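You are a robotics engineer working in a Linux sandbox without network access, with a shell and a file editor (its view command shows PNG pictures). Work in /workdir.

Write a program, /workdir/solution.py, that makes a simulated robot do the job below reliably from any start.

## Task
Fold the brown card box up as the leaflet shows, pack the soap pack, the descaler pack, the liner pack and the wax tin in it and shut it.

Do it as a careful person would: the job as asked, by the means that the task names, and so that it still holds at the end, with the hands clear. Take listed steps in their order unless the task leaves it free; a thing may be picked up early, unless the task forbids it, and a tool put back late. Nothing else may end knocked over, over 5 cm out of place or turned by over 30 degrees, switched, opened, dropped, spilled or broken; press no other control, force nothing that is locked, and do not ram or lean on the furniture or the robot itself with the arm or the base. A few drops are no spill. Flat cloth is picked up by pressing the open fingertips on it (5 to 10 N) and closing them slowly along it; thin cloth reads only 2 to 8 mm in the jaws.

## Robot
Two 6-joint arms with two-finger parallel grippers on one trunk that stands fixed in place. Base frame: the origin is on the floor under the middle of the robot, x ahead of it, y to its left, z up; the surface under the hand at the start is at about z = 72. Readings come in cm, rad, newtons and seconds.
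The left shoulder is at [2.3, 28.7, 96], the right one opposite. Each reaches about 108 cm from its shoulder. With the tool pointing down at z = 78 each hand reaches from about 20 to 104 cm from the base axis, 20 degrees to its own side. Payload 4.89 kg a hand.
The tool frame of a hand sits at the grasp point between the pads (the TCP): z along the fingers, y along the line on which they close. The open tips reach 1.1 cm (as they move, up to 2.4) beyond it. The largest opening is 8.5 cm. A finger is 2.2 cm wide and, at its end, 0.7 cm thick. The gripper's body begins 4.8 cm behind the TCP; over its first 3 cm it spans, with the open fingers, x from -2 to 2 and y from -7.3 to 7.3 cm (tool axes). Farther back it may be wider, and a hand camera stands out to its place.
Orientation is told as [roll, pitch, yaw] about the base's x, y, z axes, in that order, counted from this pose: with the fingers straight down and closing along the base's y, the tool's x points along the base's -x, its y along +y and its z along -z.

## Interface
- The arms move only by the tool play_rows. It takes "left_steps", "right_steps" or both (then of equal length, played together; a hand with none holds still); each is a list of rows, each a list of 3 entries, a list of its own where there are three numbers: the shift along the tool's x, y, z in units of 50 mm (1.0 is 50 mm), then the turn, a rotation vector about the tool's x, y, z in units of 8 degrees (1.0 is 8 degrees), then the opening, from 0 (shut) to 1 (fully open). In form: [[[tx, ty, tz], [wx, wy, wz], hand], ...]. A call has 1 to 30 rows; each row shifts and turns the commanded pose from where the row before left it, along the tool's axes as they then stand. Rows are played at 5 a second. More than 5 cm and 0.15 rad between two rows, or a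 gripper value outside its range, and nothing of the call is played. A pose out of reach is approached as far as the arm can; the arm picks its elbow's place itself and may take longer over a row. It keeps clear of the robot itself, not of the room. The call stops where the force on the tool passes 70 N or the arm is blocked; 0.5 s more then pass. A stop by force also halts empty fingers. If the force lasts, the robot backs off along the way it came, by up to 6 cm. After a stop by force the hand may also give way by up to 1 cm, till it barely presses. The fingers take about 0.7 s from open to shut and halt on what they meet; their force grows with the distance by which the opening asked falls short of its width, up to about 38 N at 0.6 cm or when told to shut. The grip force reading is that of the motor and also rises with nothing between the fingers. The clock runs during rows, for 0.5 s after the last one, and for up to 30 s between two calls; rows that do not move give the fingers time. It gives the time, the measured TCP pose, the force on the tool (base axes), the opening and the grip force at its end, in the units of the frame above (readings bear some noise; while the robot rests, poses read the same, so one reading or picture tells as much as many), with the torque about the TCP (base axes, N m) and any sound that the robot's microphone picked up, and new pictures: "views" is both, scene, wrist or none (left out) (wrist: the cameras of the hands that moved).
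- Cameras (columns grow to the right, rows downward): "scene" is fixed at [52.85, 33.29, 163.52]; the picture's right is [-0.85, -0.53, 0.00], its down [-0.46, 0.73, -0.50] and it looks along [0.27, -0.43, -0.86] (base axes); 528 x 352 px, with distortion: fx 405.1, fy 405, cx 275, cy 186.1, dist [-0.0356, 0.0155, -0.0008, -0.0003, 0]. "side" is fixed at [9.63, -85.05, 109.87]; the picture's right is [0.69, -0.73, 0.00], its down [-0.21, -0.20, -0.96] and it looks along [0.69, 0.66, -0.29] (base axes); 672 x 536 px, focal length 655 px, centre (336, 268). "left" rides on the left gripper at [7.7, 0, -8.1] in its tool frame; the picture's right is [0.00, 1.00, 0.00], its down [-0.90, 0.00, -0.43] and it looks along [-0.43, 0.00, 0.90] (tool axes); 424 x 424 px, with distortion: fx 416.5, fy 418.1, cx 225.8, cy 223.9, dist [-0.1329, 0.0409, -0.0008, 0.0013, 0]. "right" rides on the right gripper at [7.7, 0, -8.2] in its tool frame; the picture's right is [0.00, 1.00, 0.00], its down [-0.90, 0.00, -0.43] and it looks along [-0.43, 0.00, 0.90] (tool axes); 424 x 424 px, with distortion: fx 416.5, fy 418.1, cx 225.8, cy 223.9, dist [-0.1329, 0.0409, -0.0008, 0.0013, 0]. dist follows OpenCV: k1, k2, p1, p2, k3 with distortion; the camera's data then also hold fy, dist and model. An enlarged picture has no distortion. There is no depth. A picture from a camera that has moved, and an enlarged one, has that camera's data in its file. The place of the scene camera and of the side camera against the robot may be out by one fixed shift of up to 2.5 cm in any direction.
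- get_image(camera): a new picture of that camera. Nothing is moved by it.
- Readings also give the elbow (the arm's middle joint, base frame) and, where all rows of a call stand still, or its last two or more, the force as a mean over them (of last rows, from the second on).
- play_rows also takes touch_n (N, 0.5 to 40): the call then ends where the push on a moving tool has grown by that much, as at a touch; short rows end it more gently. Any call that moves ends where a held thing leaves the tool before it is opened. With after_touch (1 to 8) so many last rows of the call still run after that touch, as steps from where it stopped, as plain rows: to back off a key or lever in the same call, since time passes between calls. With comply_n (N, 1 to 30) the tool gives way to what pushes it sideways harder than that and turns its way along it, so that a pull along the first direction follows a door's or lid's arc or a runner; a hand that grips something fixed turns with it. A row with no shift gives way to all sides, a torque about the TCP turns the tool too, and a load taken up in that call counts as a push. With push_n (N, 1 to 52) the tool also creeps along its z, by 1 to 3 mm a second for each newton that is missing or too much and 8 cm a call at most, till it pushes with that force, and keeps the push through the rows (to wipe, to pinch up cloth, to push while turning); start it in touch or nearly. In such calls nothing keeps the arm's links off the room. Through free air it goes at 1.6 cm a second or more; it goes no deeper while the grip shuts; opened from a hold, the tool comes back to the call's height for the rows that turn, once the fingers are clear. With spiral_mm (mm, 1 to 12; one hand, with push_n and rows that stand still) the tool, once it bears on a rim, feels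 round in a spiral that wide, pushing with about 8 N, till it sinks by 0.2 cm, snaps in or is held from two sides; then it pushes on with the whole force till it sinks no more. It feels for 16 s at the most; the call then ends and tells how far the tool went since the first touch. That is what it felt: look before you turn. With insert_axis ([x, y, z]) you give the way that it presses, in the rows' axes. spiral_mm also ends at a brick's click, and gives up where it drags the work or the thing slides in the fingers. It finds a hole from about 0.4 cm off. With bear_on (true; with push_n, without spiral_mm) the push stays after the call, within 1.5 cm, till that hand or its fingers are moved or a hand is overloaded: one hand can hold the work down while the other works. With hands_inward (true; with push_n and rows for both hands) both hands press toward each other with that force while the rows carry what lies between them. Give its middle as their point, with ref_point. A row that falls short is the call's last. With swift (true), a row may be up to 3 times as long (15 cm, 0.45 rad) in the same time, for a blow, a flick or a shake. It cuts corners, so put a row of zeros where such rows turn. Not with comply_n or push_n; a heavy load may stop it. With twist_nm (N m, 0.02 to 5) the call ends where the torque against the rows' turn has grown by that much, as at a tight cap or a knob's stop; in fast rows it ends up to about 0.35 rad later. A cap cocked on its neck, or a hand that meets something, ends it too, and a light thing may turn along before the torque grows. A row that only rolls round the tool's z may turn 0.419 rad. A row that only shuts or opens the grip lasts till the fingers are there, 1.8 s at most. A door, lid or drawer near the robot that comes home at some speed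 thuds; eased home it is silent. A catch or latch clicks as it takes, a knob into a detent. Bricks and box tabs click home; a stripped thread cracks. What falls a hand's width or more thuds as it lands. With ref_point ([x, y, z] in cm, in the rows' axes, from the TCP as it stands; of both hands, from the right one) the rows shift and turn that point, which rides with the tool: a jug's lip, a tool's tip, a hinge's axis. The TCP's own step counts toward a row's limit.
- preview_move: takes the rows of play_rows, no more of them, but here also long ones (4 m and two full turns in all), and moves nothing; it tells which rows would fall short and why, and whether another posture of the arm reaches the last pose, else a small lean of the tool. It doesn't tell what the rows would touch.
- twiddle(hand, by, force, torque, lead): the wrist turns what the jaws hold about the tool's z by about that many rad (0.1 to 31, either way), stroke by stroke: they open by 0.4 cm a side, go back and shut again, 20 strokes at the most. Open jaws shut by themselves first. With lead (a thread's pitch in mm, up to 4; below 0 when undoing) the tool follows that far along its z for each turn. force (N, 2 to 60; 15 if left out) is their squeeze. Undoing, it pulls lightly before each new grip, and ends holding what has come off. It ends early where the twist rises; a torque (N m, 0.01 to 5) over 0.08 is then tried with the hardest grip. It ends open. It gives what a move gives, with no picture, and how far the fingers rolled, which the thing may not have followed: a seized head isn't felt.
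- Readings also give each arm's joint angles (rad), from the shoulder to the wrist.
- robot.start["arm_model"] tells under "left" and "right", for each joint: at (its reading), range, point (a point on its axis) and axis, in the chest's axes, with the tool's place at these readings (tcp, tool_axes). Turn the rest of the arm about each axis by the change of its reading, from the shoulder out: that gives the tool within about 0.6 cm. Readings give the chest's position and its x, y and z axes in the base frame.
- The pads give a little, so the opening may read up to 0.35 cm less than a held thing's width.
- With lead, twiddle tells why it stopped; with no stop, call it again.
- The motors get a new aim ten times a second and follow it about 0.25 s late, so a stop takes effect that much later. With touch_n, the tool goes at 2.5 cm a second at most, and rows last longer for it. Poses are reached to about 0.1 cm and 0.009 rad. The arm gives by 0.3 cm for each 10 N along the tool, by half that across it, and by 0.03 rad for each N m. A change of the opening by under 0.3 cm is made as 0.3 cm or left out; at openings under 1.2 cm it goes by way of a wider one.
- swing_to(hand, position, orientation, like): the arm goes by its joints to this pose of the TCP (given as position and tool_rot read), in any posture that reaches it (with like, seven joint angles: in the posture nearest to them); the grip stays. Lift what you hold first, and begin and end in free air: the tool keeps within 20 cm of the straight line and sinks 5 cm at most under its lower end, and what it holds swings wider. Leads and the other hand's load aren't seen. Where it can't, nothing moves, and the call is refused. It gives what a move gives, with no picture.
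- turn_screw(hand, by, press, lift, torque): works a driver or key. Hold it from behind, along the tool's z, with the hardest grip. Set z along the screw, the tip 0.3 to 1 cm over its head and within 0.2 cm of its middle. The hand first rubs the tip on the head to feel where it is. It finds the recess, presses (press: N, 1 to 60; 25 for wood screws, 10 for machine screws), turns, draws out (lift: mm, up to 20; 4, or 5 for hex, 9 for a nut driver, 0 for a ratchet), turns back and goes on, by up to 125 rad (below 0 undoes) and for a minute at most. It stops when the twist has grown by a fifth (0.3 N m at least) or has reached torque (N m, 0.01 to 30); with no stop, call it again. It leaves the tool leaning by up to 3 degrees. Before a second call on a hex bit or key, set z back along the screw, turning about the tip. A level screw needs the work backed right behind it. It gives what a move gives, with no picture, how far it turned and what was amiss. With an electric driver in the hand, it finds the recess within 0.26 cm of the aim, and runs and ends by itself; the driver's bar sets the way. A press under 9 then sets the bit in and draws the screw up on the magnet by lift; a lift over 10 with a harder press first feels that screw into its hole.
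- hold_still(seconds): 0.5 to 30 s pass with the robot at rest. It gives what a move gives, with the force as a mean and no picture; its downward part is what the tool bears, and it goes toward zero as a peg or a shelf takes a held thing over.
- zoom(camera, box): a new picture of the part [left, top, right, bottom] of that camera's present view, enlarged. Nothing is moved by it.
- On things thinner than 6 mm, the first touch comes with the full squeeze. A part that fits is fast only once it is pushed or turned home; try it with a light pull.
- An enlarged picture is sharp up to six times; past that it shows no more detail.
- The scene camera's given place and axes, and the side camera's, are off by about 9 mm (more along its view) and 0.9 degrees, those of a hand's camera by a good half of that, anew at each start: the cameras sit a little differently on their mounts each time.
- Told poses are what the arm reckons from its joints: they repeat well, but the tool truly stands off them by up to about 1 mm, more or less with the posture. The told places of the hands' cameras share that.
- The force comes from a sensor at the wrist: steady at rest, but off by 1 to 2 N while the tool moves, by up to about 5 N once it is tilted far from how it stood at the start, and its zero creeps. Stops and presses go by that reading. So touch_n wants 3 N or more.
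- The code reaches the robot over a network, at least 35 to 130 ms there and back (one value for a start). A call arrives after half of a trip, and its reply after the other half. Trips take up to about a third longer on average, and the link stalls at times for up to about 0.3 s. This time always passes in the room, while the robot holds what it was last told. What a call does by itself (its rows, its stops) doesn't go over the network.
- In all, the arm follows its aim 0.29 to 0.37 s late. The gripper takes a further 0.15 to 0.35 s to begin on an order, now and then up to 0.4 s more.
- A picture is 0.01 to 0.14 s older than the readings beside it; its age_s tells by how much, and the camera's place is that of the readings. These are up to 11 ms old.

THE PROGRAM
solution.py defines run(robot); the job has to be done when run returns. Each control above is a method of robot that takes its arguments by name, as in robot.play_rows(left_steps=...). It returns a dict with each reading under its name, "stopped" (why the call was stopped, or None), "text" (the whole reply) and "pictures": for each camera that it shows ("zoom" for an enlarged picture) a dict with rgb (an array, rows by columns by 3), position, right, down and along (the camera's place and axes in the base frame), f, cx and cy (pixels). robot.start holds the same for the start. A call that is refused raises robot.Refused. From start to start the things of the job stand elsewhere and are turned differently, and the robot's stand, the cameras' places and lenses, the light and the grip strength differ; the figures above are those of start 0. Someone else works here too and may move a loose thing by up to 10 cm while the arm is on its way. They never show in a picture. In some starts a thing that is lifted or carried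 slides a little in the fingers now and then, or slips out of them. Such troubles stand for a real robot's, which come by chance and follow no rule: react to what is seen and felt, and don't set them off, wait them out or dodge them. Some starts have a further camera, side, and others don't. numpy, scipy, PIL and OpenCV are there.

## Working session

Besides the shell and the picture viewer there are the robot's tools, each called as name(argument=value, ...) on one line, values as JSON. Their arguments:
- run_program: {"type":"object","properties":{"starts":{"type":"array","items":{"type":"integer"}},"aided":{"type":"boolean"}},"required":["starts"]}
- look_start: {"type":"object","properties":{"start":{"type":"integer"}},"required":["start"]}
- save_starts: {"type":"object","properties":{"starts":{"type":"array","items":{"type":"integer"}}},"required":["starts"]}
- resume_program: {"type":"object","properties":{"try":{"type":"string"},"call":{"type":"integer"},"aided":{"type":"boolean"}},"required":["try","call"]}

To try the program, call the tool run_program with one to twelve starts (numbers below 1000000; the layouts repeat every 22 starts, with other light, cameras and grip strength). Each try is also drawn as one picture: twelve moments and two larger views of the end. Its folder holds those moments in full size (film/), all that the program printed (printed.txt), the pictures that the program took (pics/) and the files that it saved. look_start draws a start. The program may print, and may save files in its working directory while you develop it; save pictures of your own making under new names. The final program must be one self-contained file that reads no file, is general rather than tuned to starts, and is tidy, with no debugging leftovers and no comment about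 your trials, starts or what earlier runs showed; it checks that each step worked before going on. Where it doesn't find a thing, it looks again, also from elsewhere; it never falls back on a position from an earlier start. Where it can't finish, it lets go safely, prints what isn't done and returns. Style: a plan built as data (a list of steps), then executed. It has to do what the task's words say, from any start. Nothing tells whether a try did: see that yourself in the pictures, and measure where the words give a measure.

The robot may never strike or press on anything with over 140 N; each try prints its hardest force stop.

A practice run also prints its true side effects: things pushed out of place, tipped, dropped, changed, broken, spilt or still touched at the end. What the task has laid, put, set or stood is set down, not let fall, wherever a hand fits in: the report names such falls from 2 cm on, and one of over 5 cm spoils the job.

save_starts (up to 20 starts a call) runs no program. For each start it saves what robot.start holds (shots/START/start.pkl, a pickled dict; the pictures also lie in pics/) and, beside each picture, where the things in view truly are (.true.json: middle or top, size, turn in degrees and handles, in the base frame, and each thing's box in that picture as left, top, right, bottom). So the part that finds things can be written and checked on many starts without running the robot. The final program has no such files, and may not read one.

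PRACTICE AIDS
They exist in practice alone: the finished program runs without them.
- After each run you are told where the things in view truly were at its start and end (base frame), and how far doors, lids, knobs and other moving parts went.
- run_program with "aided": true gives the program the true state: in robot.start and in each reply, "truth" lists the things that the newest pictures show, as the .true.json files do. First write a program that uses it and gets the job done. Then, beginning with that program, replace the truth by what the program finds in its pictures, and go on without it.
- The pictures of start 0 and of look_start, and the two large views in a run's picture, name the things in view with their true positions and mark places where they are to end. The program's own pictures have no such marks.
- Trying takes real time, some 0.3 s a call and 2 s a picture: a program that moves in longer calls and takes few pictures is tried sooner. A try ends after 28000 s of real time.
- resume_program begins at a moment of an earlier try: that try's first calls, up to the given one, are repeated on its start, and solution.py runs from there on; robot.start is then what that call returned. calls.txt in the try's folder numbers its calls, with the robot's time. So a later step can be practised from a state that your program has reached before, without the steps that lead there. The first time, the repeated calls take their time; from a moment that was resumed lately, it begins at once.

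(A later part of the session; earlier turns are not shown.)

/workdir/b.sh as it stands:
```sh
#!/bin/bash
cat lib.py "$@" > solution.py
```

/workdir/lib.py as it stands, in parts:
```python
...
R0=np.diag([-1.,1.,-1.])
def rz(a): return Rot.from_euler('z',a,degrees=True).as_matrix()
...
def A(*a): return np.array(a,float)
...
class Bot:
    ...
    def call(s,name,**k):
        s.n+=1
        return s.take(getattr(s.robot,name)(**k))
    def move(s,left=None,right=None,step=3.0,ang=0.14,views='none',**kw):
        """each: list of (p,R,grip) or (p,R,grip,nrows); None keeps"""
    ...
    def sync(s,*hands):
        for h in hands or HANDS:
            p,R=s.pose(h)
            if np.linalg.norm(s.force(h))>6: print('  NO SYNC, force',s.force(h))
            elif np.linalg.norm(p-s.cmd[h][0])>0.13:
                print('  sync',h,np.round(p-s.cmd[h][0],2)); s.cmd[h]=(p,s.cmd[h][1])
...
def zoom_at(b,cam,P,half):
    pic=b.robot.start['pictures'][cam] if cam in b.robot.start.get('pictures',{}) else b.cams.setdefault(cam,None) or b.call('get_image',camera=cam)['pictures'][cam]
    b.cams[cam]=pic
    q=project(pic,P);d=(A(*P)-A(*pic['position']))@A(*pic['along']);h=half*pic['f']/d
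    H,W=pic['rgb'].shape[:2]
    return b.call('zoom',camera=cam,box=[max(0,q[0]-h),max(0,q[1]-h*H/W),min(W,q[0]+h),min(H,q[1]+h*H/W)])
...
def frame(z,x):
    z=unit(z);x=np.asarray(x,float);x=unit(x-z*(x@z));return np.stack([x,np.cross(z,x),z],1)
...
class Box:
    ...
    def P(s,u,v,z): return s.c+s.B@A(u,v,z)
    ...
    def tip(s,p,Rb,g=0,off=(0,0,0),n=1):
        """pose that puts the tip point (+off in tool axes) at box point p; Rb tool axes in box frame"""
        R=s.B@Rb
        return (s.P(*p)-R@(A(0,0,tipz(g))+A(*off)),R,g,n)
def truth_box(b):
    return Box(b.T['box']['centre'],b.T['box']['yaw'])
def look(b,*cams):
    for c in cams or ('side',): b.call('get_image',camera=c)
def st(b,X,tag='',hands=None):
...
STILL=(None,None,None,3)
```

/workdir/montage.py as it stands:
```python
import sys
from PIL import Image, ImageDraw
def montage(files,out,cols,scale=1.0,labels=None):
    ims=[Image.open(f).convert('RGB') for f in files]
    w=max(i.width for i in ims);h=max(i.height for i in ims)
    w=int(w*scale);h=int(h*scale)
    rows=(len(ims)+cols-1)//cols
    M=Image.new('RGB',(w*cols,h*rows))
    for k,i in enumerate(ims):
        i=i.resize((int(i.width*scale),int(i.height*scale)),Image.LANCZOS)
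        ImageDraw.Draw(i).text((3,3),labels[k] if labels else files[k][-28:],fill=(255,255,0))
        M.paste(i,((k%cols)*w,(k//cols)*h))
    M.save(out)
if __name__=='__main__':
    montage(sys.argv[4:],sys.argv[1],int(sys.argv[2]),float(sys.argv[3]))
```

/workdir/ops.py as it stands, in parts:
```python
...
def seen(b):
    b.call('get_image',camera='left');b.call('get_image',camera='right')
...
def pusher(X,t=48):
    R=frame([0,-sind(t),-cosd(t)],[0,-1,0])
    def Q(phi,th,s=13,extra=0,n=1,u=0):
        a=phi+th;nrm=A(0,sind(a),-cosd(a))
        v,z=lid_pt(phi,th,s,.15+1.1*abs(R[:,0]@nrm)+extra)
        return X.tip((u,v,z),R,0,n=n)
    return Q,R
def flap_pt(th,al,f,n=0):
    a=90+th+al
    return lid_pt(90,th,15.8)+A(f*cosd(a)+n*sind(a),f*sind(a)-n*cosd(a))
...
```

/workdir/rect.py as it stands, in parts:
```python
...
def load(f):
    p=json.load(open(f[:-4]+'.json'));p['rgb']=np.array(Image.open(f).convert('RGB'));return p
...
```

View /workdir/v/a.png

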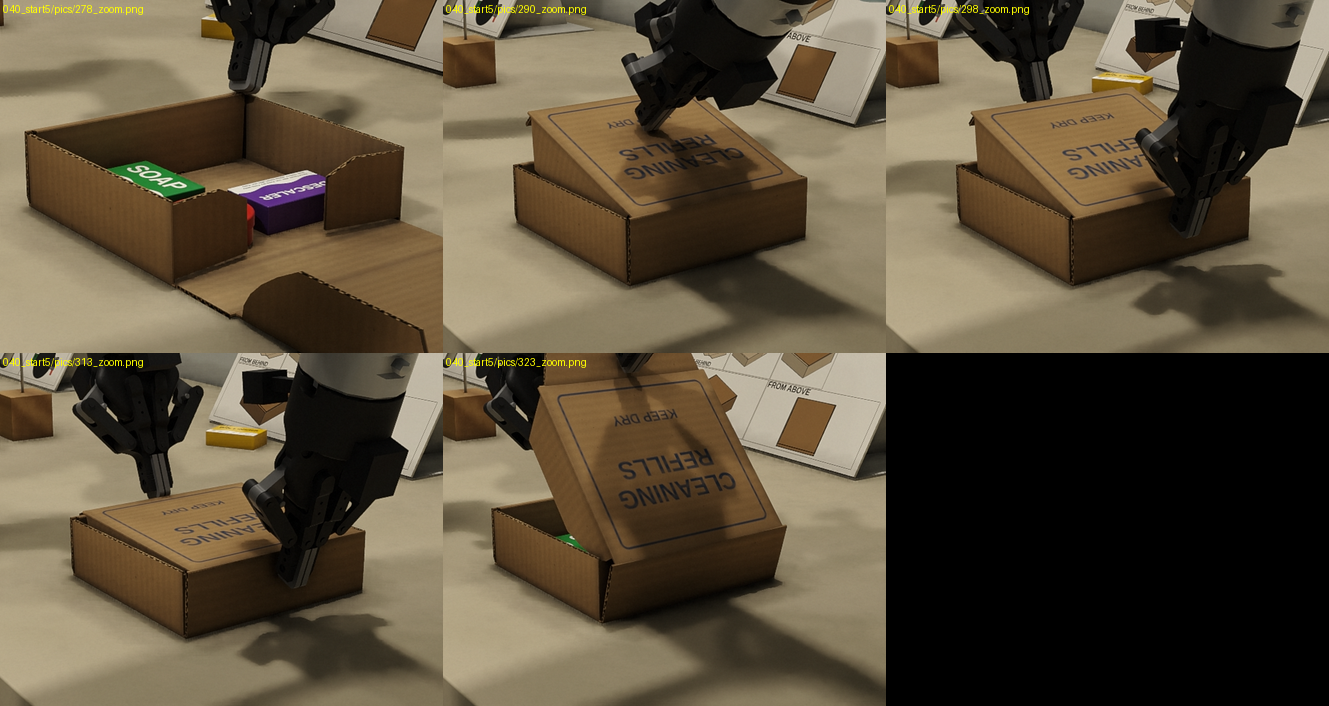

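```bash
cd /workdir
cat > e1.py <<'EOF'
def run(robot):
    b=Bot(robot);seen(b);look(b);X=truth_box(b);b.watch=['right'];b.grip['left']=0;b.grip['right']=0
    Q,R=pusher(X);S=7
    b.move(right=[Q(a,0,13-6*max(0,a-40)/50) for a in range(20,91,5)]+[Q(90,a,S) for a in (*range(5,66,5),68)]+[STILL],step=1.5,views='both');look(b);st(b,X,'68')
    p,R=b.cmd['left'];b.move(left=[(p+A(0,0,1.8),R,None),(p+X.B@A(-3,-6,4),R,None)],views='wrist');look(b);st(b,X,'holder off')
    R=frame([0,0,-1],[0,-1,0]);b.watch=['left','right']
    K=lambda v,z,n=1:X.tip((0,v,z),R,0,(-1.1,0,0),n)
    b.move(left=[K(-13,12),K(-11.5,8),STILL]);b.sync('left')
    for als in ((50,55,60,65),(70,75,80,85),(90,95,100,103)):
        w=[]
        for al in als:
            v,z=flap_pt(68,al,4,.15);w.append(K(v,z-1))
        b.move(left=w+[STILL],step=.4,views='both');look(b);st(b,X,f'al {al}')
    zoom_at(b,'side',X.P(0,0,6),18)
    b.move(left=[K(-7.1,5.6),K(-7.1,4.4,3),STILL],step=.4,views='both');look(b);st(b,X,'landed')
    for th in (72,76,80):
        b.move(right=[Q(90,th,S,n=3),STILL],views='both');look(b);st(b,X,f'th {th}')
    b.move(left=[K(-7.1,5.8,2),K(-9,6,3),K(-13,9)],step=1,views='both');look(b);st(b,X,'left off')
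    for th in (85,90,96):
        b.move(right=[Q(90,th,S,n=3),STILL],views='both');look(b);st(b,X,f'th {th}')
    b.move(right=[Q(90,90,S,extra=3),Q(90,90,S,extra=12),STILL],step=1.5,views='both');look(b);st(b,X,'off')
    b.call('hold_still',seconds=30);look(b);st(b,X,'30 s')
    zoom_at(b,'side',X.P(0,0,6),18)
EOF
./b.sh ops.py e1.py
```

```text
(no output)
```

resume_program(try="040_start5", call=237, aided=true)

```text
start 5: the program ran to its end; ended at 583 s after 38 calls; force stops 0; side effects: none; picture: runs/041_start5/film.png
truly, at the start (base frame, cm): brown card box middle [74.7, -9.5, 72.1], turned 164.0 degrees; soap pack middle [77.5, 20.5, 73.0], turned -8.0 degrees; brown card box inside top [74.7, -9.6, 72.3], turned 164.0 degrees; descaler pack middle [76.7, 40.3, 72.9], turned 112.0 degrees; liner pack middle [92.8, 26.4, 73.0], turned -61.0 degrees; wax tin middle [63.1, 17.7, 72.9], turned -90.0 degrees; brown card box right side middle [64.0, -6.5, 72.1], turned to 0.0 degrees (shut 90.0, open 0.0); brown card box right back ear middle [61.1, -16.9, 72.1], turned to 0.0 degrees (shut 90.0, open 0.0); brown card box right front ear middle [67.0, 4.1, 72.1], turned to -0.0 degrees (shut 90.0, open 0.0); lift rod middle [73.5, 54.7, 82.8], turned -90.0 degrees; brown card box back wall middle [71.8, -20.0, 72.1], turned to -0.0 degrees (shut 90.0, open 0.0); brown card box right lid wing middle [59.2, -27.5, 72.1], turned to 0.0 degrees (shut 90.0, open 0.0); yellow tray middle [54.6, 57.0, 73.4], turned -90.0 degrees; brown card box front wall middle [77.7, 1.0, 72.1], turned to -0.0 degrees (shut 90.0, open 0.0); brown card box wall top middle [78.4, 3.7, 72.1], turned to -0.0 degrees (shut 90.0, open 0.0); brown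 card box lid middle [69.0, -29.9, 72.1], turned to 0.0 degrees (shut 90.0, open 0.0)
truly, at the end (base frame, cm): brown card box middle [61.7, -9.7, 72.1], turned -179.0 degrees; liner pack middle [94.2, 33.2, 73.0], turned -60.0 degrees; brown card box wall top middle [61.5, -1.6, 77.1], turned to 81.1 degrees (shut 90.0, open 0.0); brown card box front wall middle [61.5, -1.3, 74.6], turned to 89.5 degrees (shut 90.0, open 0.0); brown card box inner wall middle [61.5, -2.0, 74.7], turned to 97.9 degrees (shut 90.0, open 0.0); brown card box lid flap middle [61.5, -2.4, 74.5], turned to 86.4 degrees (shut 90.0, open 0.0); brown card box lid middle [61.7, -10.3, 76.8], turned to 93.5 degrees (shut 90.0, open 0.0); brown card box back wall middle [61.9, -18.2, 74.6], turned to 88.3 degrees (shut 90.0, open 0.0); brown card box right back ear middle [56.0, -17.6, 74.6], turned to 95.6 degrees (shut 90.0, open 0.0); brown card box right lid wing middle [53.5, -10.3, 74.9], turned to 90.9 degrees (shut 90.0, open 0.0); brown card box right side middle [53.0, -9.9, 74.6], turned to 89.6 degrees (shut 90.0, open 0.0); brown card box left lid wing middle [69.7, -9.9, 74.9], turned to 96.2 degrees (shut 90.0, open 0.0); brown card box left side middle [70.4, -9.5, 74.6], turned to 89.6 degrees (shut 90.0, open 0.0); cloth clip middle [71.3, -50.0, 73.0], turned -90.0 degrees; swivel fork middle [78.8, -47.5, 74.2], turned -90.0 degrees
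truly, parts that move: brown card box right side turns from 90 (shut) to 0 (open) degrees: 0 at the start, 0 to 89.6 on the way, 89.6 at the end; brown card box right back ear turns from 90 (shut) to 0 (open) degrees: 0 at the start, 0 to 98 on the way, 95.6 at the end; brown card box right front ear turns from 90 (shut) to 0 (open) degrees: -0 at the start, -0 to -0 on the way, -0 at the end; brown card box back wall turns from 90 (shut) to 0 (open) degrees: -0 at the start, -0.1 to 90.7 on the way, 88.3 at the end; brown card box right lid wing turns from 90 (shut) to 0 (open) degrees: 0 at the start, 0 to 97.7 on the way, 90.9 at the end; brown card box front wall turns from 90 (shut) to 0 (open) degrees: -0 at the start, -0 to 90.5 on the way, 89.5 at the end; brown card box wall top turns from 90 (shut) to 0 (open) degrees: -0 at the start, -0 to 81.3 on the way, 81.1 at the end; brown card box lid turns from 90 (shut) to 0 (open) degrees: 0 at the start, -1.1 to 93.5 on the way, 93.5 at the end
[6] 68 |r [0.  2.2 8.3] F[0 1 0] g=0.0 bw=91 fw=90 iw=98 lbe=97 llw=96 ls=89 l=66 lf=47 rbe=96 rlw=91 wt=81 [ 0.1 -0.1  0.2] -178.0 0
[8] holder off |r [-0.   2.2  8.3] F[1 0 0] g=0.0 rs=89 [ 0.1 -0.1  0.1] -178.0 0
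  sync left [-0.15 -0.02 -1.03]
[11] al 65 |l [ -0.  -10.4   7.3] F[-1 -3  0] g=0.0 |r [-0.   2.3  8.4] F[1 2 2] g=0.0 l=65 lf=65 [-0.  -0.1  0.1] -179.0 0
[13] al 85 |l [-0.  -9.4  6.4] F[ 1 -3  0] g=0.0 |r [-0.   2.3  8.4] F[1 2 2] g=0.0 lf=83 [-0.  -0.1  0.1] -179.0 0
[15] al 103 |l [-0.  -8.2  6. ] F[-1 -3  0] g=0.0 |r [-0.   2.3  8.4] F[1 2 2] g=0.0 lf=102 [-0.  -0.1  0.1] -179.0 0
[19] landed |l [-0.  -8.1  5.3] F[ 4 -2 18] g=0.0 |r [0.  2.2 8.3] F[ 0  0 -1] g=0.0 bw=87 fw=90 l=71 lf=100 [-0.  -0.1  0.1] -179.0 0
[21] th 72 |l [-0.  -8.1  5.3] F[ 4 -2 19] g=0.0 |r [-0.   2.1  8.1] F[1 2 2] g=0.0 l=73 lf=102 [-0.  -0.1  0.1] -179.0 0
[23] th 76 |l [-0.  -8.1  5.3] F[ 4 -2 18] g=0.0 |r [0.  1.9 7.7] F[0 2 1] g=0.0 l=76 lf=104 [-0.  -0.1  0.1] -179.0 0
[25] th 80 |l [-0.  -8.2  5.3] F[ 4 -3 18] g=0.0 |r [-0.   1.7  7.4] F[2 3 5] g=0.0 l=79 [-0.  -0.1  0.1] -179.0 0
[27] left off |l [ -0.  -14.1   9. ] F[0 0 0] g=0.0 |r [-0.1  1.7  7.2] F[1 2 1] g=0.0 l=80 lf=94 [-0.  -0.1  0.1] -179.0 0
[29] th 85 |l [ -0.  -14.1   9. ] F[0 0 0] g=0.0 |r [-0.   1.6  6.6] F[-1  1  1] g=0.0 l=86 lf=92 [-0.  -0.1  0.1] -179.0 0
[31] th 90 |l [ -0.  -14.1   9. ] F[0 0 0] g=0.0 |r [-0.   1.4  6.1] F[-1  1  1] g=0.0 l=90 lf=90 [-0.  -0.1  0.1] -179.0 0
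[33] th 96 |l [  0.  -14.1   9.1] F[0 0 0] g=0.0 |r [0.  1.3 5.8] F[ 2  0 10] g=0.0 bw=90 l=92 lf=88 rbe=98 [-0.  -0.1  0.1] -179.0 0
[35] off |l [ -0.  -14.1   9. ] F[0 0 0] g=0.0 |r [-0.   1.4 17.9] F[ 0  0 -2] g=0.0 bw=88 l=94 lf=86 rbe=96 [-0.  -0.1  0.1] -179.0 0
[37] 30 s |l [ -0.  -14.1   9. ] F[0 0 0] g=0.0 |r [-0.   1.4 17.9] F[ 0 -1 -2] g=0.0  [-0.  -0.1  0.1] -179.0 0
```

```bash
cd /workdir
python3 montage.py v/a.png 2 1 $(ls runs/041_start5/pics/*zoom.png)
```

```text
(no output)
```

View /workdir/v/a.png

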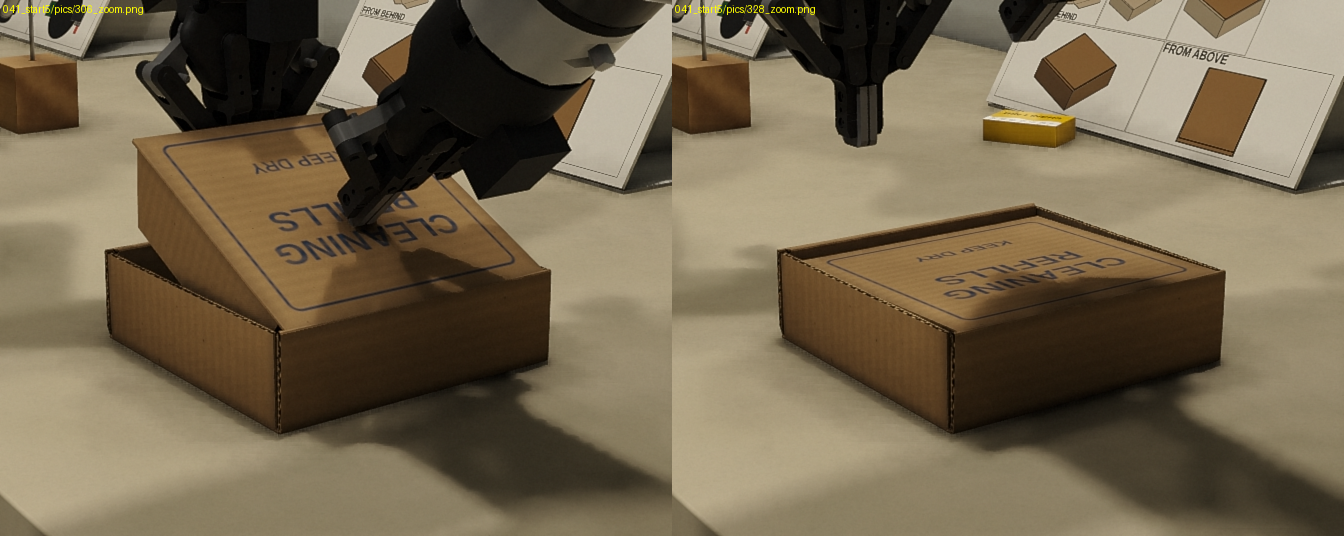

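```bash
cd /workdir; cat > lay.py <<'EOF'
import json,glob,numpy as np
def things(n):
    T={}
    for f in glob.glob(f'shots/{n}/pics/000_*.true.json'):
        for t in json.load(open(f))['things']: T[t['name']]=t
    return T
if __name__=='__main__':
  for n in range(22):
    T=things(n);b=T.get('brown card box');tr=T.get('yellow tray')
    print(n,'side' if glob.glob(f'shots/{n}/pics/000_side.png') else '----','box',b['centre'][:2],b['yaw'],'tray',tr and tr['centre'][:2],'items',[T[k]['centre'][:2] if k in T else None for k in('soap pack','descaler pack','liner pack','wax tin')])
  for n in (0,3,5):
    T=things(n);tr=T['yellow tray']['centre']
    print(n,[(k,round(t['centre'][0]-tr[0]),round(t['centre'][1]-tr[1]),t.get('size')) for k,t in T.items() if 'centre' in t and 'brown' not in k and 'pack' not in k and 'tin' not in k])
EOF
python3 lay.py; python3 montage.py v/a.png 4 0.7 $(for i in 0 1 2 3 4 6 7 8 9 10 11 12; do echo shots/$i/pics/000_scene.png; done)
```

```text
0 side box [74.9, -30.8] -167.0 tray [54.6, 37.0] items [[94.6, -8.9], [78.9, 8.4], [63.4, 17.0], [91.1, 12.2]]
1 side box [87.0, -21.6] 165.0 tray [64.6, 47.0] items [[87.3, 23.4], [72.5, 2.0], [91.1, 10.1], [63.6, 8.2]]
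2 side box [74.9, -24.9] 8.0 tray [64.6, 37.0] items [[97.0, 12.1], [80.9, 14.4], [97.4, -10.2], [91.6, 2.2]]
3 side box [77.5, -35.2] 77.0 tray None items [[62.6, -4.1], [61.6, 13.8], [74.3, -2.6], [92.4, -9.7]]
4 side box [73.7, -26.4] -110.0 tray None items [[66.6, -1.2], [92.6, 6.5], [66.3, 10.4], [79.8, -1.8]]
5 side box [74.7, -9.5] 164.0 tray [54.6, 57.0] items [[77.5, 20.5], [76.7, 40.3], [92.8, 26.4], [63.1, 17.7]]
6 side box [82.4, -23.0] 136.0 tray [49.6, 47.0] items [[69.8, 16.1], [67.1, 27.0], [71.1, 4.7], [78.6, 22.0]]
7 side box [74.9, -20.8] -165.0 tray [69.6, 42.0] items [[87.9, 10.9], [76.8, 19.5], [100.6, 3.0], [104.9, -18.5]]
8 side box [75.0, -21.6] -171.0 tray [64.6, 47.0] items [[87.3, 7.9], [77.4, 29.6], [87.9, 18.8], [98.9, 3.3]]
9 side box [76.7, -22.0] -103.0 tray None items [[69.2, 23.8], [67.0, 37.6], [64.6, 7.0], [85.1, 9.5]]
10 side box [76.2, -20.7] 130.0 tray [54.6, 47.0] items [[62.1, 7.1], [63.9, 17.3], [81.8, 21.0], [70.6, 4.8]]
11 side box [74.8, -16.8] -157.0 tray [59.6, 42.0] items [[70.5, 25.4], [67.8, 13.6], [84.5, 13.4], [94.6, 10.3]]
12 side box [81.8, -18.3] 143.0 tray None items [[67.6, 9.3], [81.1, 24.7], [69.8, 17.8], [58.6, 14.5]]
13 side box [78.9, -20.0] -143.0 tray None items [[92.4, 16.0], [87.7, 5.0], [73.8, 8.2], [101.8, 5.8]]
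14 side box [61.3, -37.3] 72.0 tray None items [[67.3, 5.7], [75.0, -12.2], [66.5, -15.5], [66.7, -5.5]]
15 side box [82.3, -26.1] -139.0 tray [44.6, 42.0] items [[63.3, -5.0], [80.4, 20.2], [77.1, 4.7], [65.5, 10.6]]
16 side box [73.5, -22.5] 139.0 tray [59.6, 42.0] items [[71.7, 1.4], [74.2, 14.6], [87.2, 7.9], [97.0, -8.8]]
17 side box [82.7, -30.2] 86.0 tray [64.6, 27.0] items [[94.8, -3.4], [75.8, -10.2], [86.4, -3.4], [78.6, -1.0]]
18 side box [81.4, -25.3] 146.0 tray [59.6, 42.0] items [[63.1, -2.3], [92.8, 14.7], [94.2, -0.7], [80.3, 13.3]]
19 side box [68.2, -33.9] 89.0 tray [54.6, 27.0] items [[69.3, 7.5], [61.5, -8.7], [74.6, -11.0], [79.3, 3.6]]
20 side box [77.1, -26.8] -133.0 tray None items [[84.8, 3.9], [100.7, 4.4], [71.0, -2.1], [84.5, 17.6]]
21 side box [61.6, -32.6] 84.0 tray [54.6, 27.0] items [[75.6, -8.1], [68.2, 4.9], [87.9, -9.6], [86.1, -19.4]]
0 [('lift rod', 19, -2, [1.2, 1.2, 20.0]), ('yellow tray', 0, 0, [19.0, 20.5, 2.8])]Traceback (most recent call last):
  File "/workdir/lay.py", line 12, in <module>
    T=things(n);tr=T['yellow tray']['centre']
                   ~^^^^^^^^^^^^^^^
KeyError: 'yellow tray'
```

View /workdir/v/a.png

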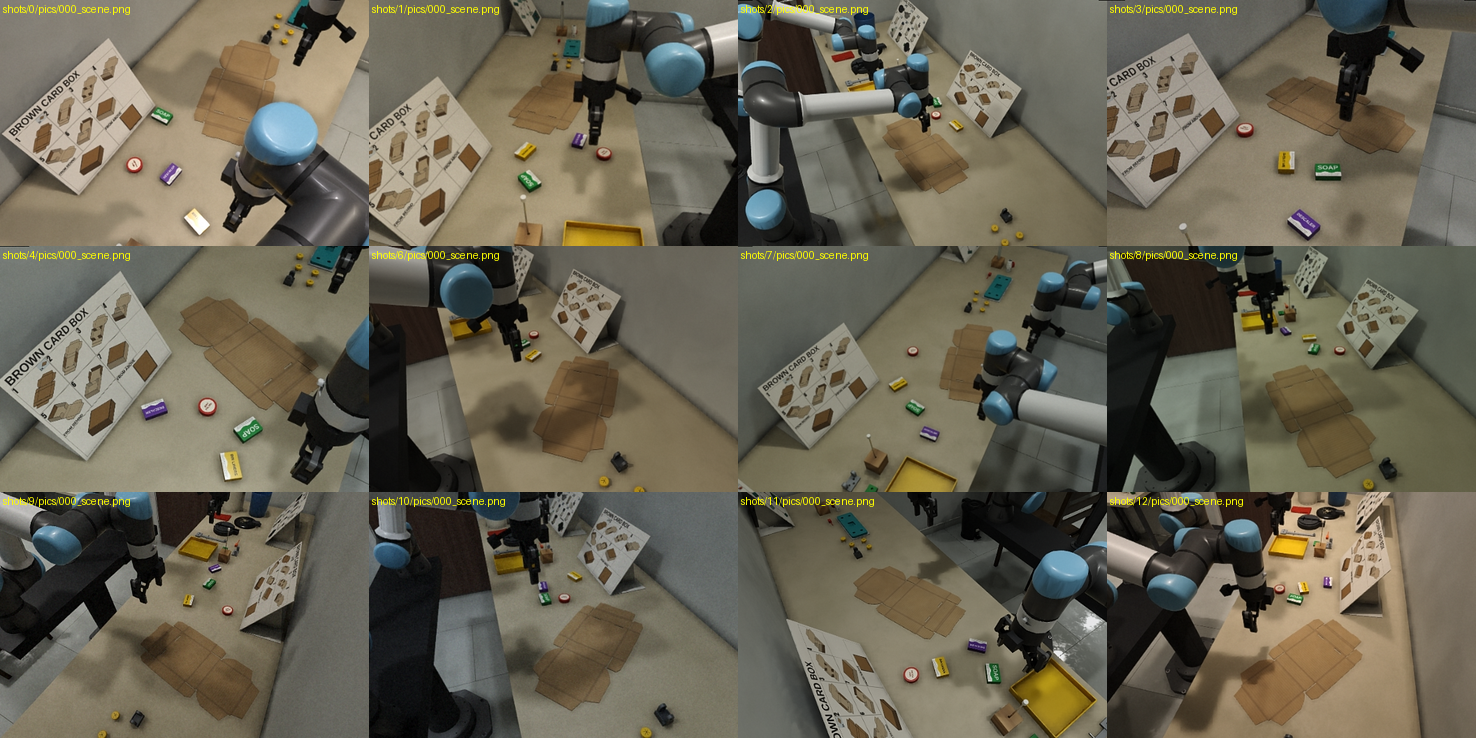

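```bash
cd /workdir; cat > e1.py <<'EOF'
def run(robot):
    b=Bot(robot);seen(b);look(b,'scene');X=truth_box(b);b.watch=['right']
    R=rz(20)@R0;c=X.P(0,0,0)
    T=lambda p,z,n=1:(A(p[0],p[1],72+z+2.4),R,0,n)
    b.move(left=(A(50,35,105),R0,0))
    b.move(right=[T(c,15),T(c,1),STILL]);b.sync('right')
    for depth,d in ((.2,A(-4,0,0)),(.5,A(0,-4,0))):
        b.move(right=[T(c,.3-depth,2),STILL],step=.4,views='wrist');X=truth_box(b);st(b,X,'pressed')
        b.move(right=[T(c+d/2,.3-depth),STILL],step=.5,views='wrist');st(b,X,'half')
        c=c+d;b.move(right=[T(c,.3-depth),STILL],step=1,views='wrist');st(b,X,f'dragged {d}')
    b.move(right=T(c,10),views='wrist')
EOF
./b.sh ops.py e1.py
```

```text
(no output)
```

run_program(starts=[5,8], aided=true)

```text
start 5: the program ran to its end; ended at 19 s after 12 calls; force stops 0; side effects: none; picture: runs/042_start5/film.png
truly, at the start (base frame, cm): brown card box middle [74.7, -9.5, 72.1], turned 164.0 degrees; soap pack middle [77.5, 20.5, 73.0], turned -8.0 degrees; brown card box inside top [74.7, -9.6, 72.3], turned 164.0 degrees; descaler pack middle [76.7, 40.3, 72.9], turned 112.0 degrees; liner pack middle [92.8, 26.4, 73.0], turned -61.0 degrees; wax tin middle [63.1, 17.7, 72.9], turned -90.0 degrees; brown card box right side middle [64.0, -6.5, 72.1], turned to 0.0 degrees (shut 90.0, open 0.0); brown card box right back ear middle [61.1, -16.9, 72.1], turned to 0.0 degrees (shut 90.0, open 0.0); brown card box right front ear middle [67.0, 4.1, 72.1], turned to -0.0 degrees (shut 90.0, open 0.0); lift rod middle [73.5, 54.7, 82.8], turned -90.0 degrees; brown card box back wall middle [71.8, -20.0, 72.1], turned to -0.0 degrees (shut 90.0, open 0.0); brown card box right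 lid wing middle [59.2, -27.5, 72.1], turned to 0.0 degrees (shut 90.0, open 0.0); yellow tray middle [54.6, 57.0, 73.4], turned -90.0 degrees; brown card box front wall middle [77.7, 1.0, 72.1], turned to -0.0 degrees (shut 90.0, open 0.0); brown card box wall top middle [78.4, 3.7, 72.1], turned to -0.0 degrees (shut 90.0, open 0.0); brown card box lid middle [69.0, -29.9, 72.1], turned to 0.0 degrees (shut 90.0, open 0.0)
truly, at the end (base frame, cm): brown card box middle [72.3, -12.3, 72.2], turned 166.0 degrees; soap pack middle [77.5, 20.5, 73.0], turned -8.0 degrees; brown card box inside top [72.2, -12.5, 72.3], turned 166.0 degrees; descaler pack middle [76.7, 40.3, 72.9], turned 112.0 degrees; liner pack middle [92.8, 26.4, 73.0], turned -61.0 degrees; wax tin middle [63.1, 17.7, 72.9], turned -90.0 degrees; brown card box back wall middle [69.6, -22.8, 72.1], turned to -0.0 degrees (shut 90.0, open 0.0); brown card box right side middle [61.5, -9.6, 72.2], turned to 0.0 degrees (shut 90.0, open 0.0); brown card box left side middle [83.1, -15.0, 72.2], turned to 0.0 degrees (shut 90.0, open 0.0); brown card box front wall middle [74.9, -1.7, 72.2], turned to 0.0 degrees (shut 90.0, open 0.0); brown card box right back ear middle [58.9, -20.1, 72.2], turned to 0.0 degrees (shut 90.0, open 0.0); brown card box wall top middle [75.6, 1.0, 72.2], turned to 0.0 degrees (shut 90.0, open 0.0); brown card box left back ear middle [80.4, -25.5, 72.2], turned to 0.0 degrees (shut 90.0, open 0.0); brown card box right front ear middle [64.2, 1.1, 72.2], turned to -0.0 degrees (shut 90.0, open 0.0); brown card box left front ear middle [85.7, -4.3, 72.2], turned to 0.0 degrees (shut 90.0, open 0.0); brown card box inner wall middle [76.3, 3.6, 72.2], turned to 0.0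 degrees (shut 90.0, open 0.0)
truly, parts that move: brown card box right side turns from 90 (shut) to 0 (open) degrees: 0 at the start, 0 to 0 on the way, 0 at the end; brown card box right back ear turns from 90 (shut) to 0 (open) degrees: 0 at the start, 0 to 0 on the way, 0 at the end; brown card box right front ear turns from 90 (shut) to 0 (open) degrees: -0 at the start, -0 to -0 on the way, -0 at the end; brown card box back wall turns from 90 (shut) to 0 (open) degrees: -0 at the start, -0 to -0 on the way, -0 at the end; brown card box right lid wing turns from 90 (shut) to 0 (open) degrees: 0 at the start, 0 to 0 on the way, 0 at the end; brown card box front wall turns from 90 (shut) to 0 (open) degrees: -0 at the start, -0 to -0 on the way, 0 at the end; brown card box wall top turns from 90 (shut) to 0 (open) degrees: -0 at the start, -0 to -0 on the way, 0 at the end; brown card box lid turns from 90 (shut) to 0 (open) degrees: 0 at the start, 0 to 0 on the way, 0 at the end
[6] pressed |r [-0.  -0.1  0.3] F[1 0 4] g=0.0  [0.  0.  0.1] 164.0 0
[7] half |r [1.8 0.5 0.3] F[-2  0  4] g=0.0  [1.4 0.3 0.1] 165.0 0
[8] dragged [-4.  0.  0.] |r [3.7 1.1 0.3] F[-1  0  4] g=0.0  [2.4 0.6 0.1] 166.0 0
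[9] pressed |r [1.3 0.4 0.2] F[-2  2 10] g=0.0  [0.  0.  0.1] 166.0 0
[10] half |r [0.9 2.2 0.2] F[ 2 -3 10] g=0.0  [-0.3  1.3  0.1] 166.0 0
[11] dragged [ 0. -4.  0.] |r [0.4 4.1 0.2] F[ 2 -4 10] g=0.0  [-0.8  2.7  0.1] 166.0 0

start 8: the program ran to its end; ended at 20 s after 12 calls; force stops 0; side effects: none; picture: runs/042_start8/film.png
truly, at the start (base frame, cm): brown card box middle [75.0, -21.6, 72.1], turned -171.0 degrees; soap pack middle [87.3, 7.9, 73.0], turned -122.0 degrees; brown card box inside top [75.1, -21.8, 72.3], turned -171.0 degrees; descaler pack middle [77.4, 29.6, 72.9], turned 102.0 degrees; liner pack middle [87.9, 18.8, 73.0], turned -6.0 degrees; wax tin middle [98.9, 3.3, 72.9], turned 4.0 degrees; brown card box right side middle [64.1, -23.4, 72.1], turned to 0.0 degrees (shut 90.0, open 0.0); brown card box right front ear middle [62.4, -12.5, 72.1], turned to -0.0 degrees (shut 90.0, open 0.0); brown card box front wall middle [73.4, -10.9, 72.1], turned to -0.0 degrees (shut 90.0, open 0.0); brown card box right back ear middle [65.8, -34.1, 72.1], turned to 0.0 degrees (shut 90.0, open 0.0); brown card box wall top middle [72.9, -8.1, 72.1], turned to -0.0 degrees (shut 90.0, open 0.0); brown card box inner wall middle [72.5, -5.4, 72.1], turned to 0.0 degrees (shut 90.0, open 0.0); brown card box back wall middle [76.7, -32.4, 72.1], turned to 0.0 degrees (shut 90.0, open 0.0); yellow tray middle [64.6, 47.0, 73.4], turned -90.0 degrees; brown card box left side middle [86.0, -19.9, 72.1], turned to 0.0 degrees (shut 90.0, open 0.0); brown card box left front ear middle [84.3, -9.1, 72.1], turned to -0.0 degrees (shut 90.0, open 0.0)
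truly, at the end (base frame, cm): brown card box middle [73.0, -24.5, 72.2], turned -169.0 degrees; soap pack middle [87.3, 7.9, 73.0], turned -122.0 degrees; brown card box inside top [73.0, -24.7, 72.3], turned -169.0 degrees; descaler pack middle [77.4, 29.6, 72.9], turned 102.0 degrees; liner pack middle [87.9, 18.8, 73.0], turned -6.0 degrees; wax tin middle [98.9, 3.3, 72.9], turned 4.0 degrees; brown card box right side middle [62.0, -26.7, 72.2], turned to 0.0 degrees (shut 90.0, open 0.0); brown card box back wall middle [75.0, -35.2, 72.2], turned to 0.0 degrees (shut 90.0, open 0.0); brown card box front wall middle [70.9, -13.9, 72.2], turned to 0.0 degrees (shut 90.0, open 0.0); brown card box left side middle [83.9, -22.4, 72.2], turned to 0.0 degrees (shut 90.0, open 0.0); brown card box right back ear middle [64.1, -37.3, 72.2], turned to 0.0 degrees (shut 90.0, open 0.0); brown card box wall top middle [70.4, -11.1, 72.2], turned to -0.0 degrees (shut 90.0, open 0.0); brown card box right front ear middle [60.0, -15.9, 72.2], turned to 0.0 degrees (shut 90.0, open 0.0); brown card box left back ear middle [85.9, -33.1, 72.2], turned to 0.0 degrees (shut 90.0, open 0.0); brown card box inner wall middle [69.8, -8.4, 72.2], turned to -0.0 degrees (shut 90.0, open 0.0); brown card box left front ear middle [81.8, -11.6, 72.2], turned to 0.0 degrees (shut 90.0, open 0.0)
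truly, parts that move: brown card box right side turns from 90 (shut) to 0 (open) degrees: 0 at the start, 0 to 0 on the way, 0 at the end; brown card box right front ear turns from 90 (shut) to 0 (open) degrees: -0 at the start, -0 to -0 on the way, 0 at the end; brown card box front wall turns from 90 (shut) to 0 (open) degrees: -0 at the start, -0 to -0 on the way, 0 at the end; brown card box right back ear turns from 90 (shut) to 0 (open) degrees: 0 at the start, 0 to 0 on the way, 0 at the end; brown card box wall top turns from 90 (shut) to 0 (open) degrees: -0 at the start, -0 to -0 on the way, -0 at the end; brown card box inner wall turns from 90 (shut) to 0 (open) degrees: 0 at the start, 0 to 0 on the way, -0 at the end; brown card box back wall turns from 90 (shut) to 0 (open) degrees: 0 at the start, 0 to 0 on the way, 0 at the end; brown card box left side turns from 90 (shut) to 0 (open) degrees: 0 at the start, 0 to 0 on the way, 0 at the end
[6] pressed |r [-0.  -0.1  0.3] F[2 1 4] g=0.0  [0.  0.  0.1] -171.0 0
[7] half |r [ 1.9 -0.3  0.3] F[-1  0  4] g=0.0  [ 1.1 -0.2  0.1] -170.0 0
[8] dragged [-4.  0.  0.] |r [ 3.8 -0.7  0.3] F[-2  0  4] g=0.0  [ 2.1 -0.3  0.1] -170.0 0
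[9] pressed |r [ 1.7 -0.4  0.3] F[0 1 8] g=0.0  [0.  0.  0.1] -170.0 0
[10] half |r [2.1 1.4 0.3] F[ 0 -4 11] g=0.0  [0.2 1.4 0.1] -169.0 0
[11] dragged [ 0. -4.  0.] |r [2.5 3.4 0.3] F[-1 -5 10] g=0.0  [0.4 2.9 0.1] -169.0 0
```

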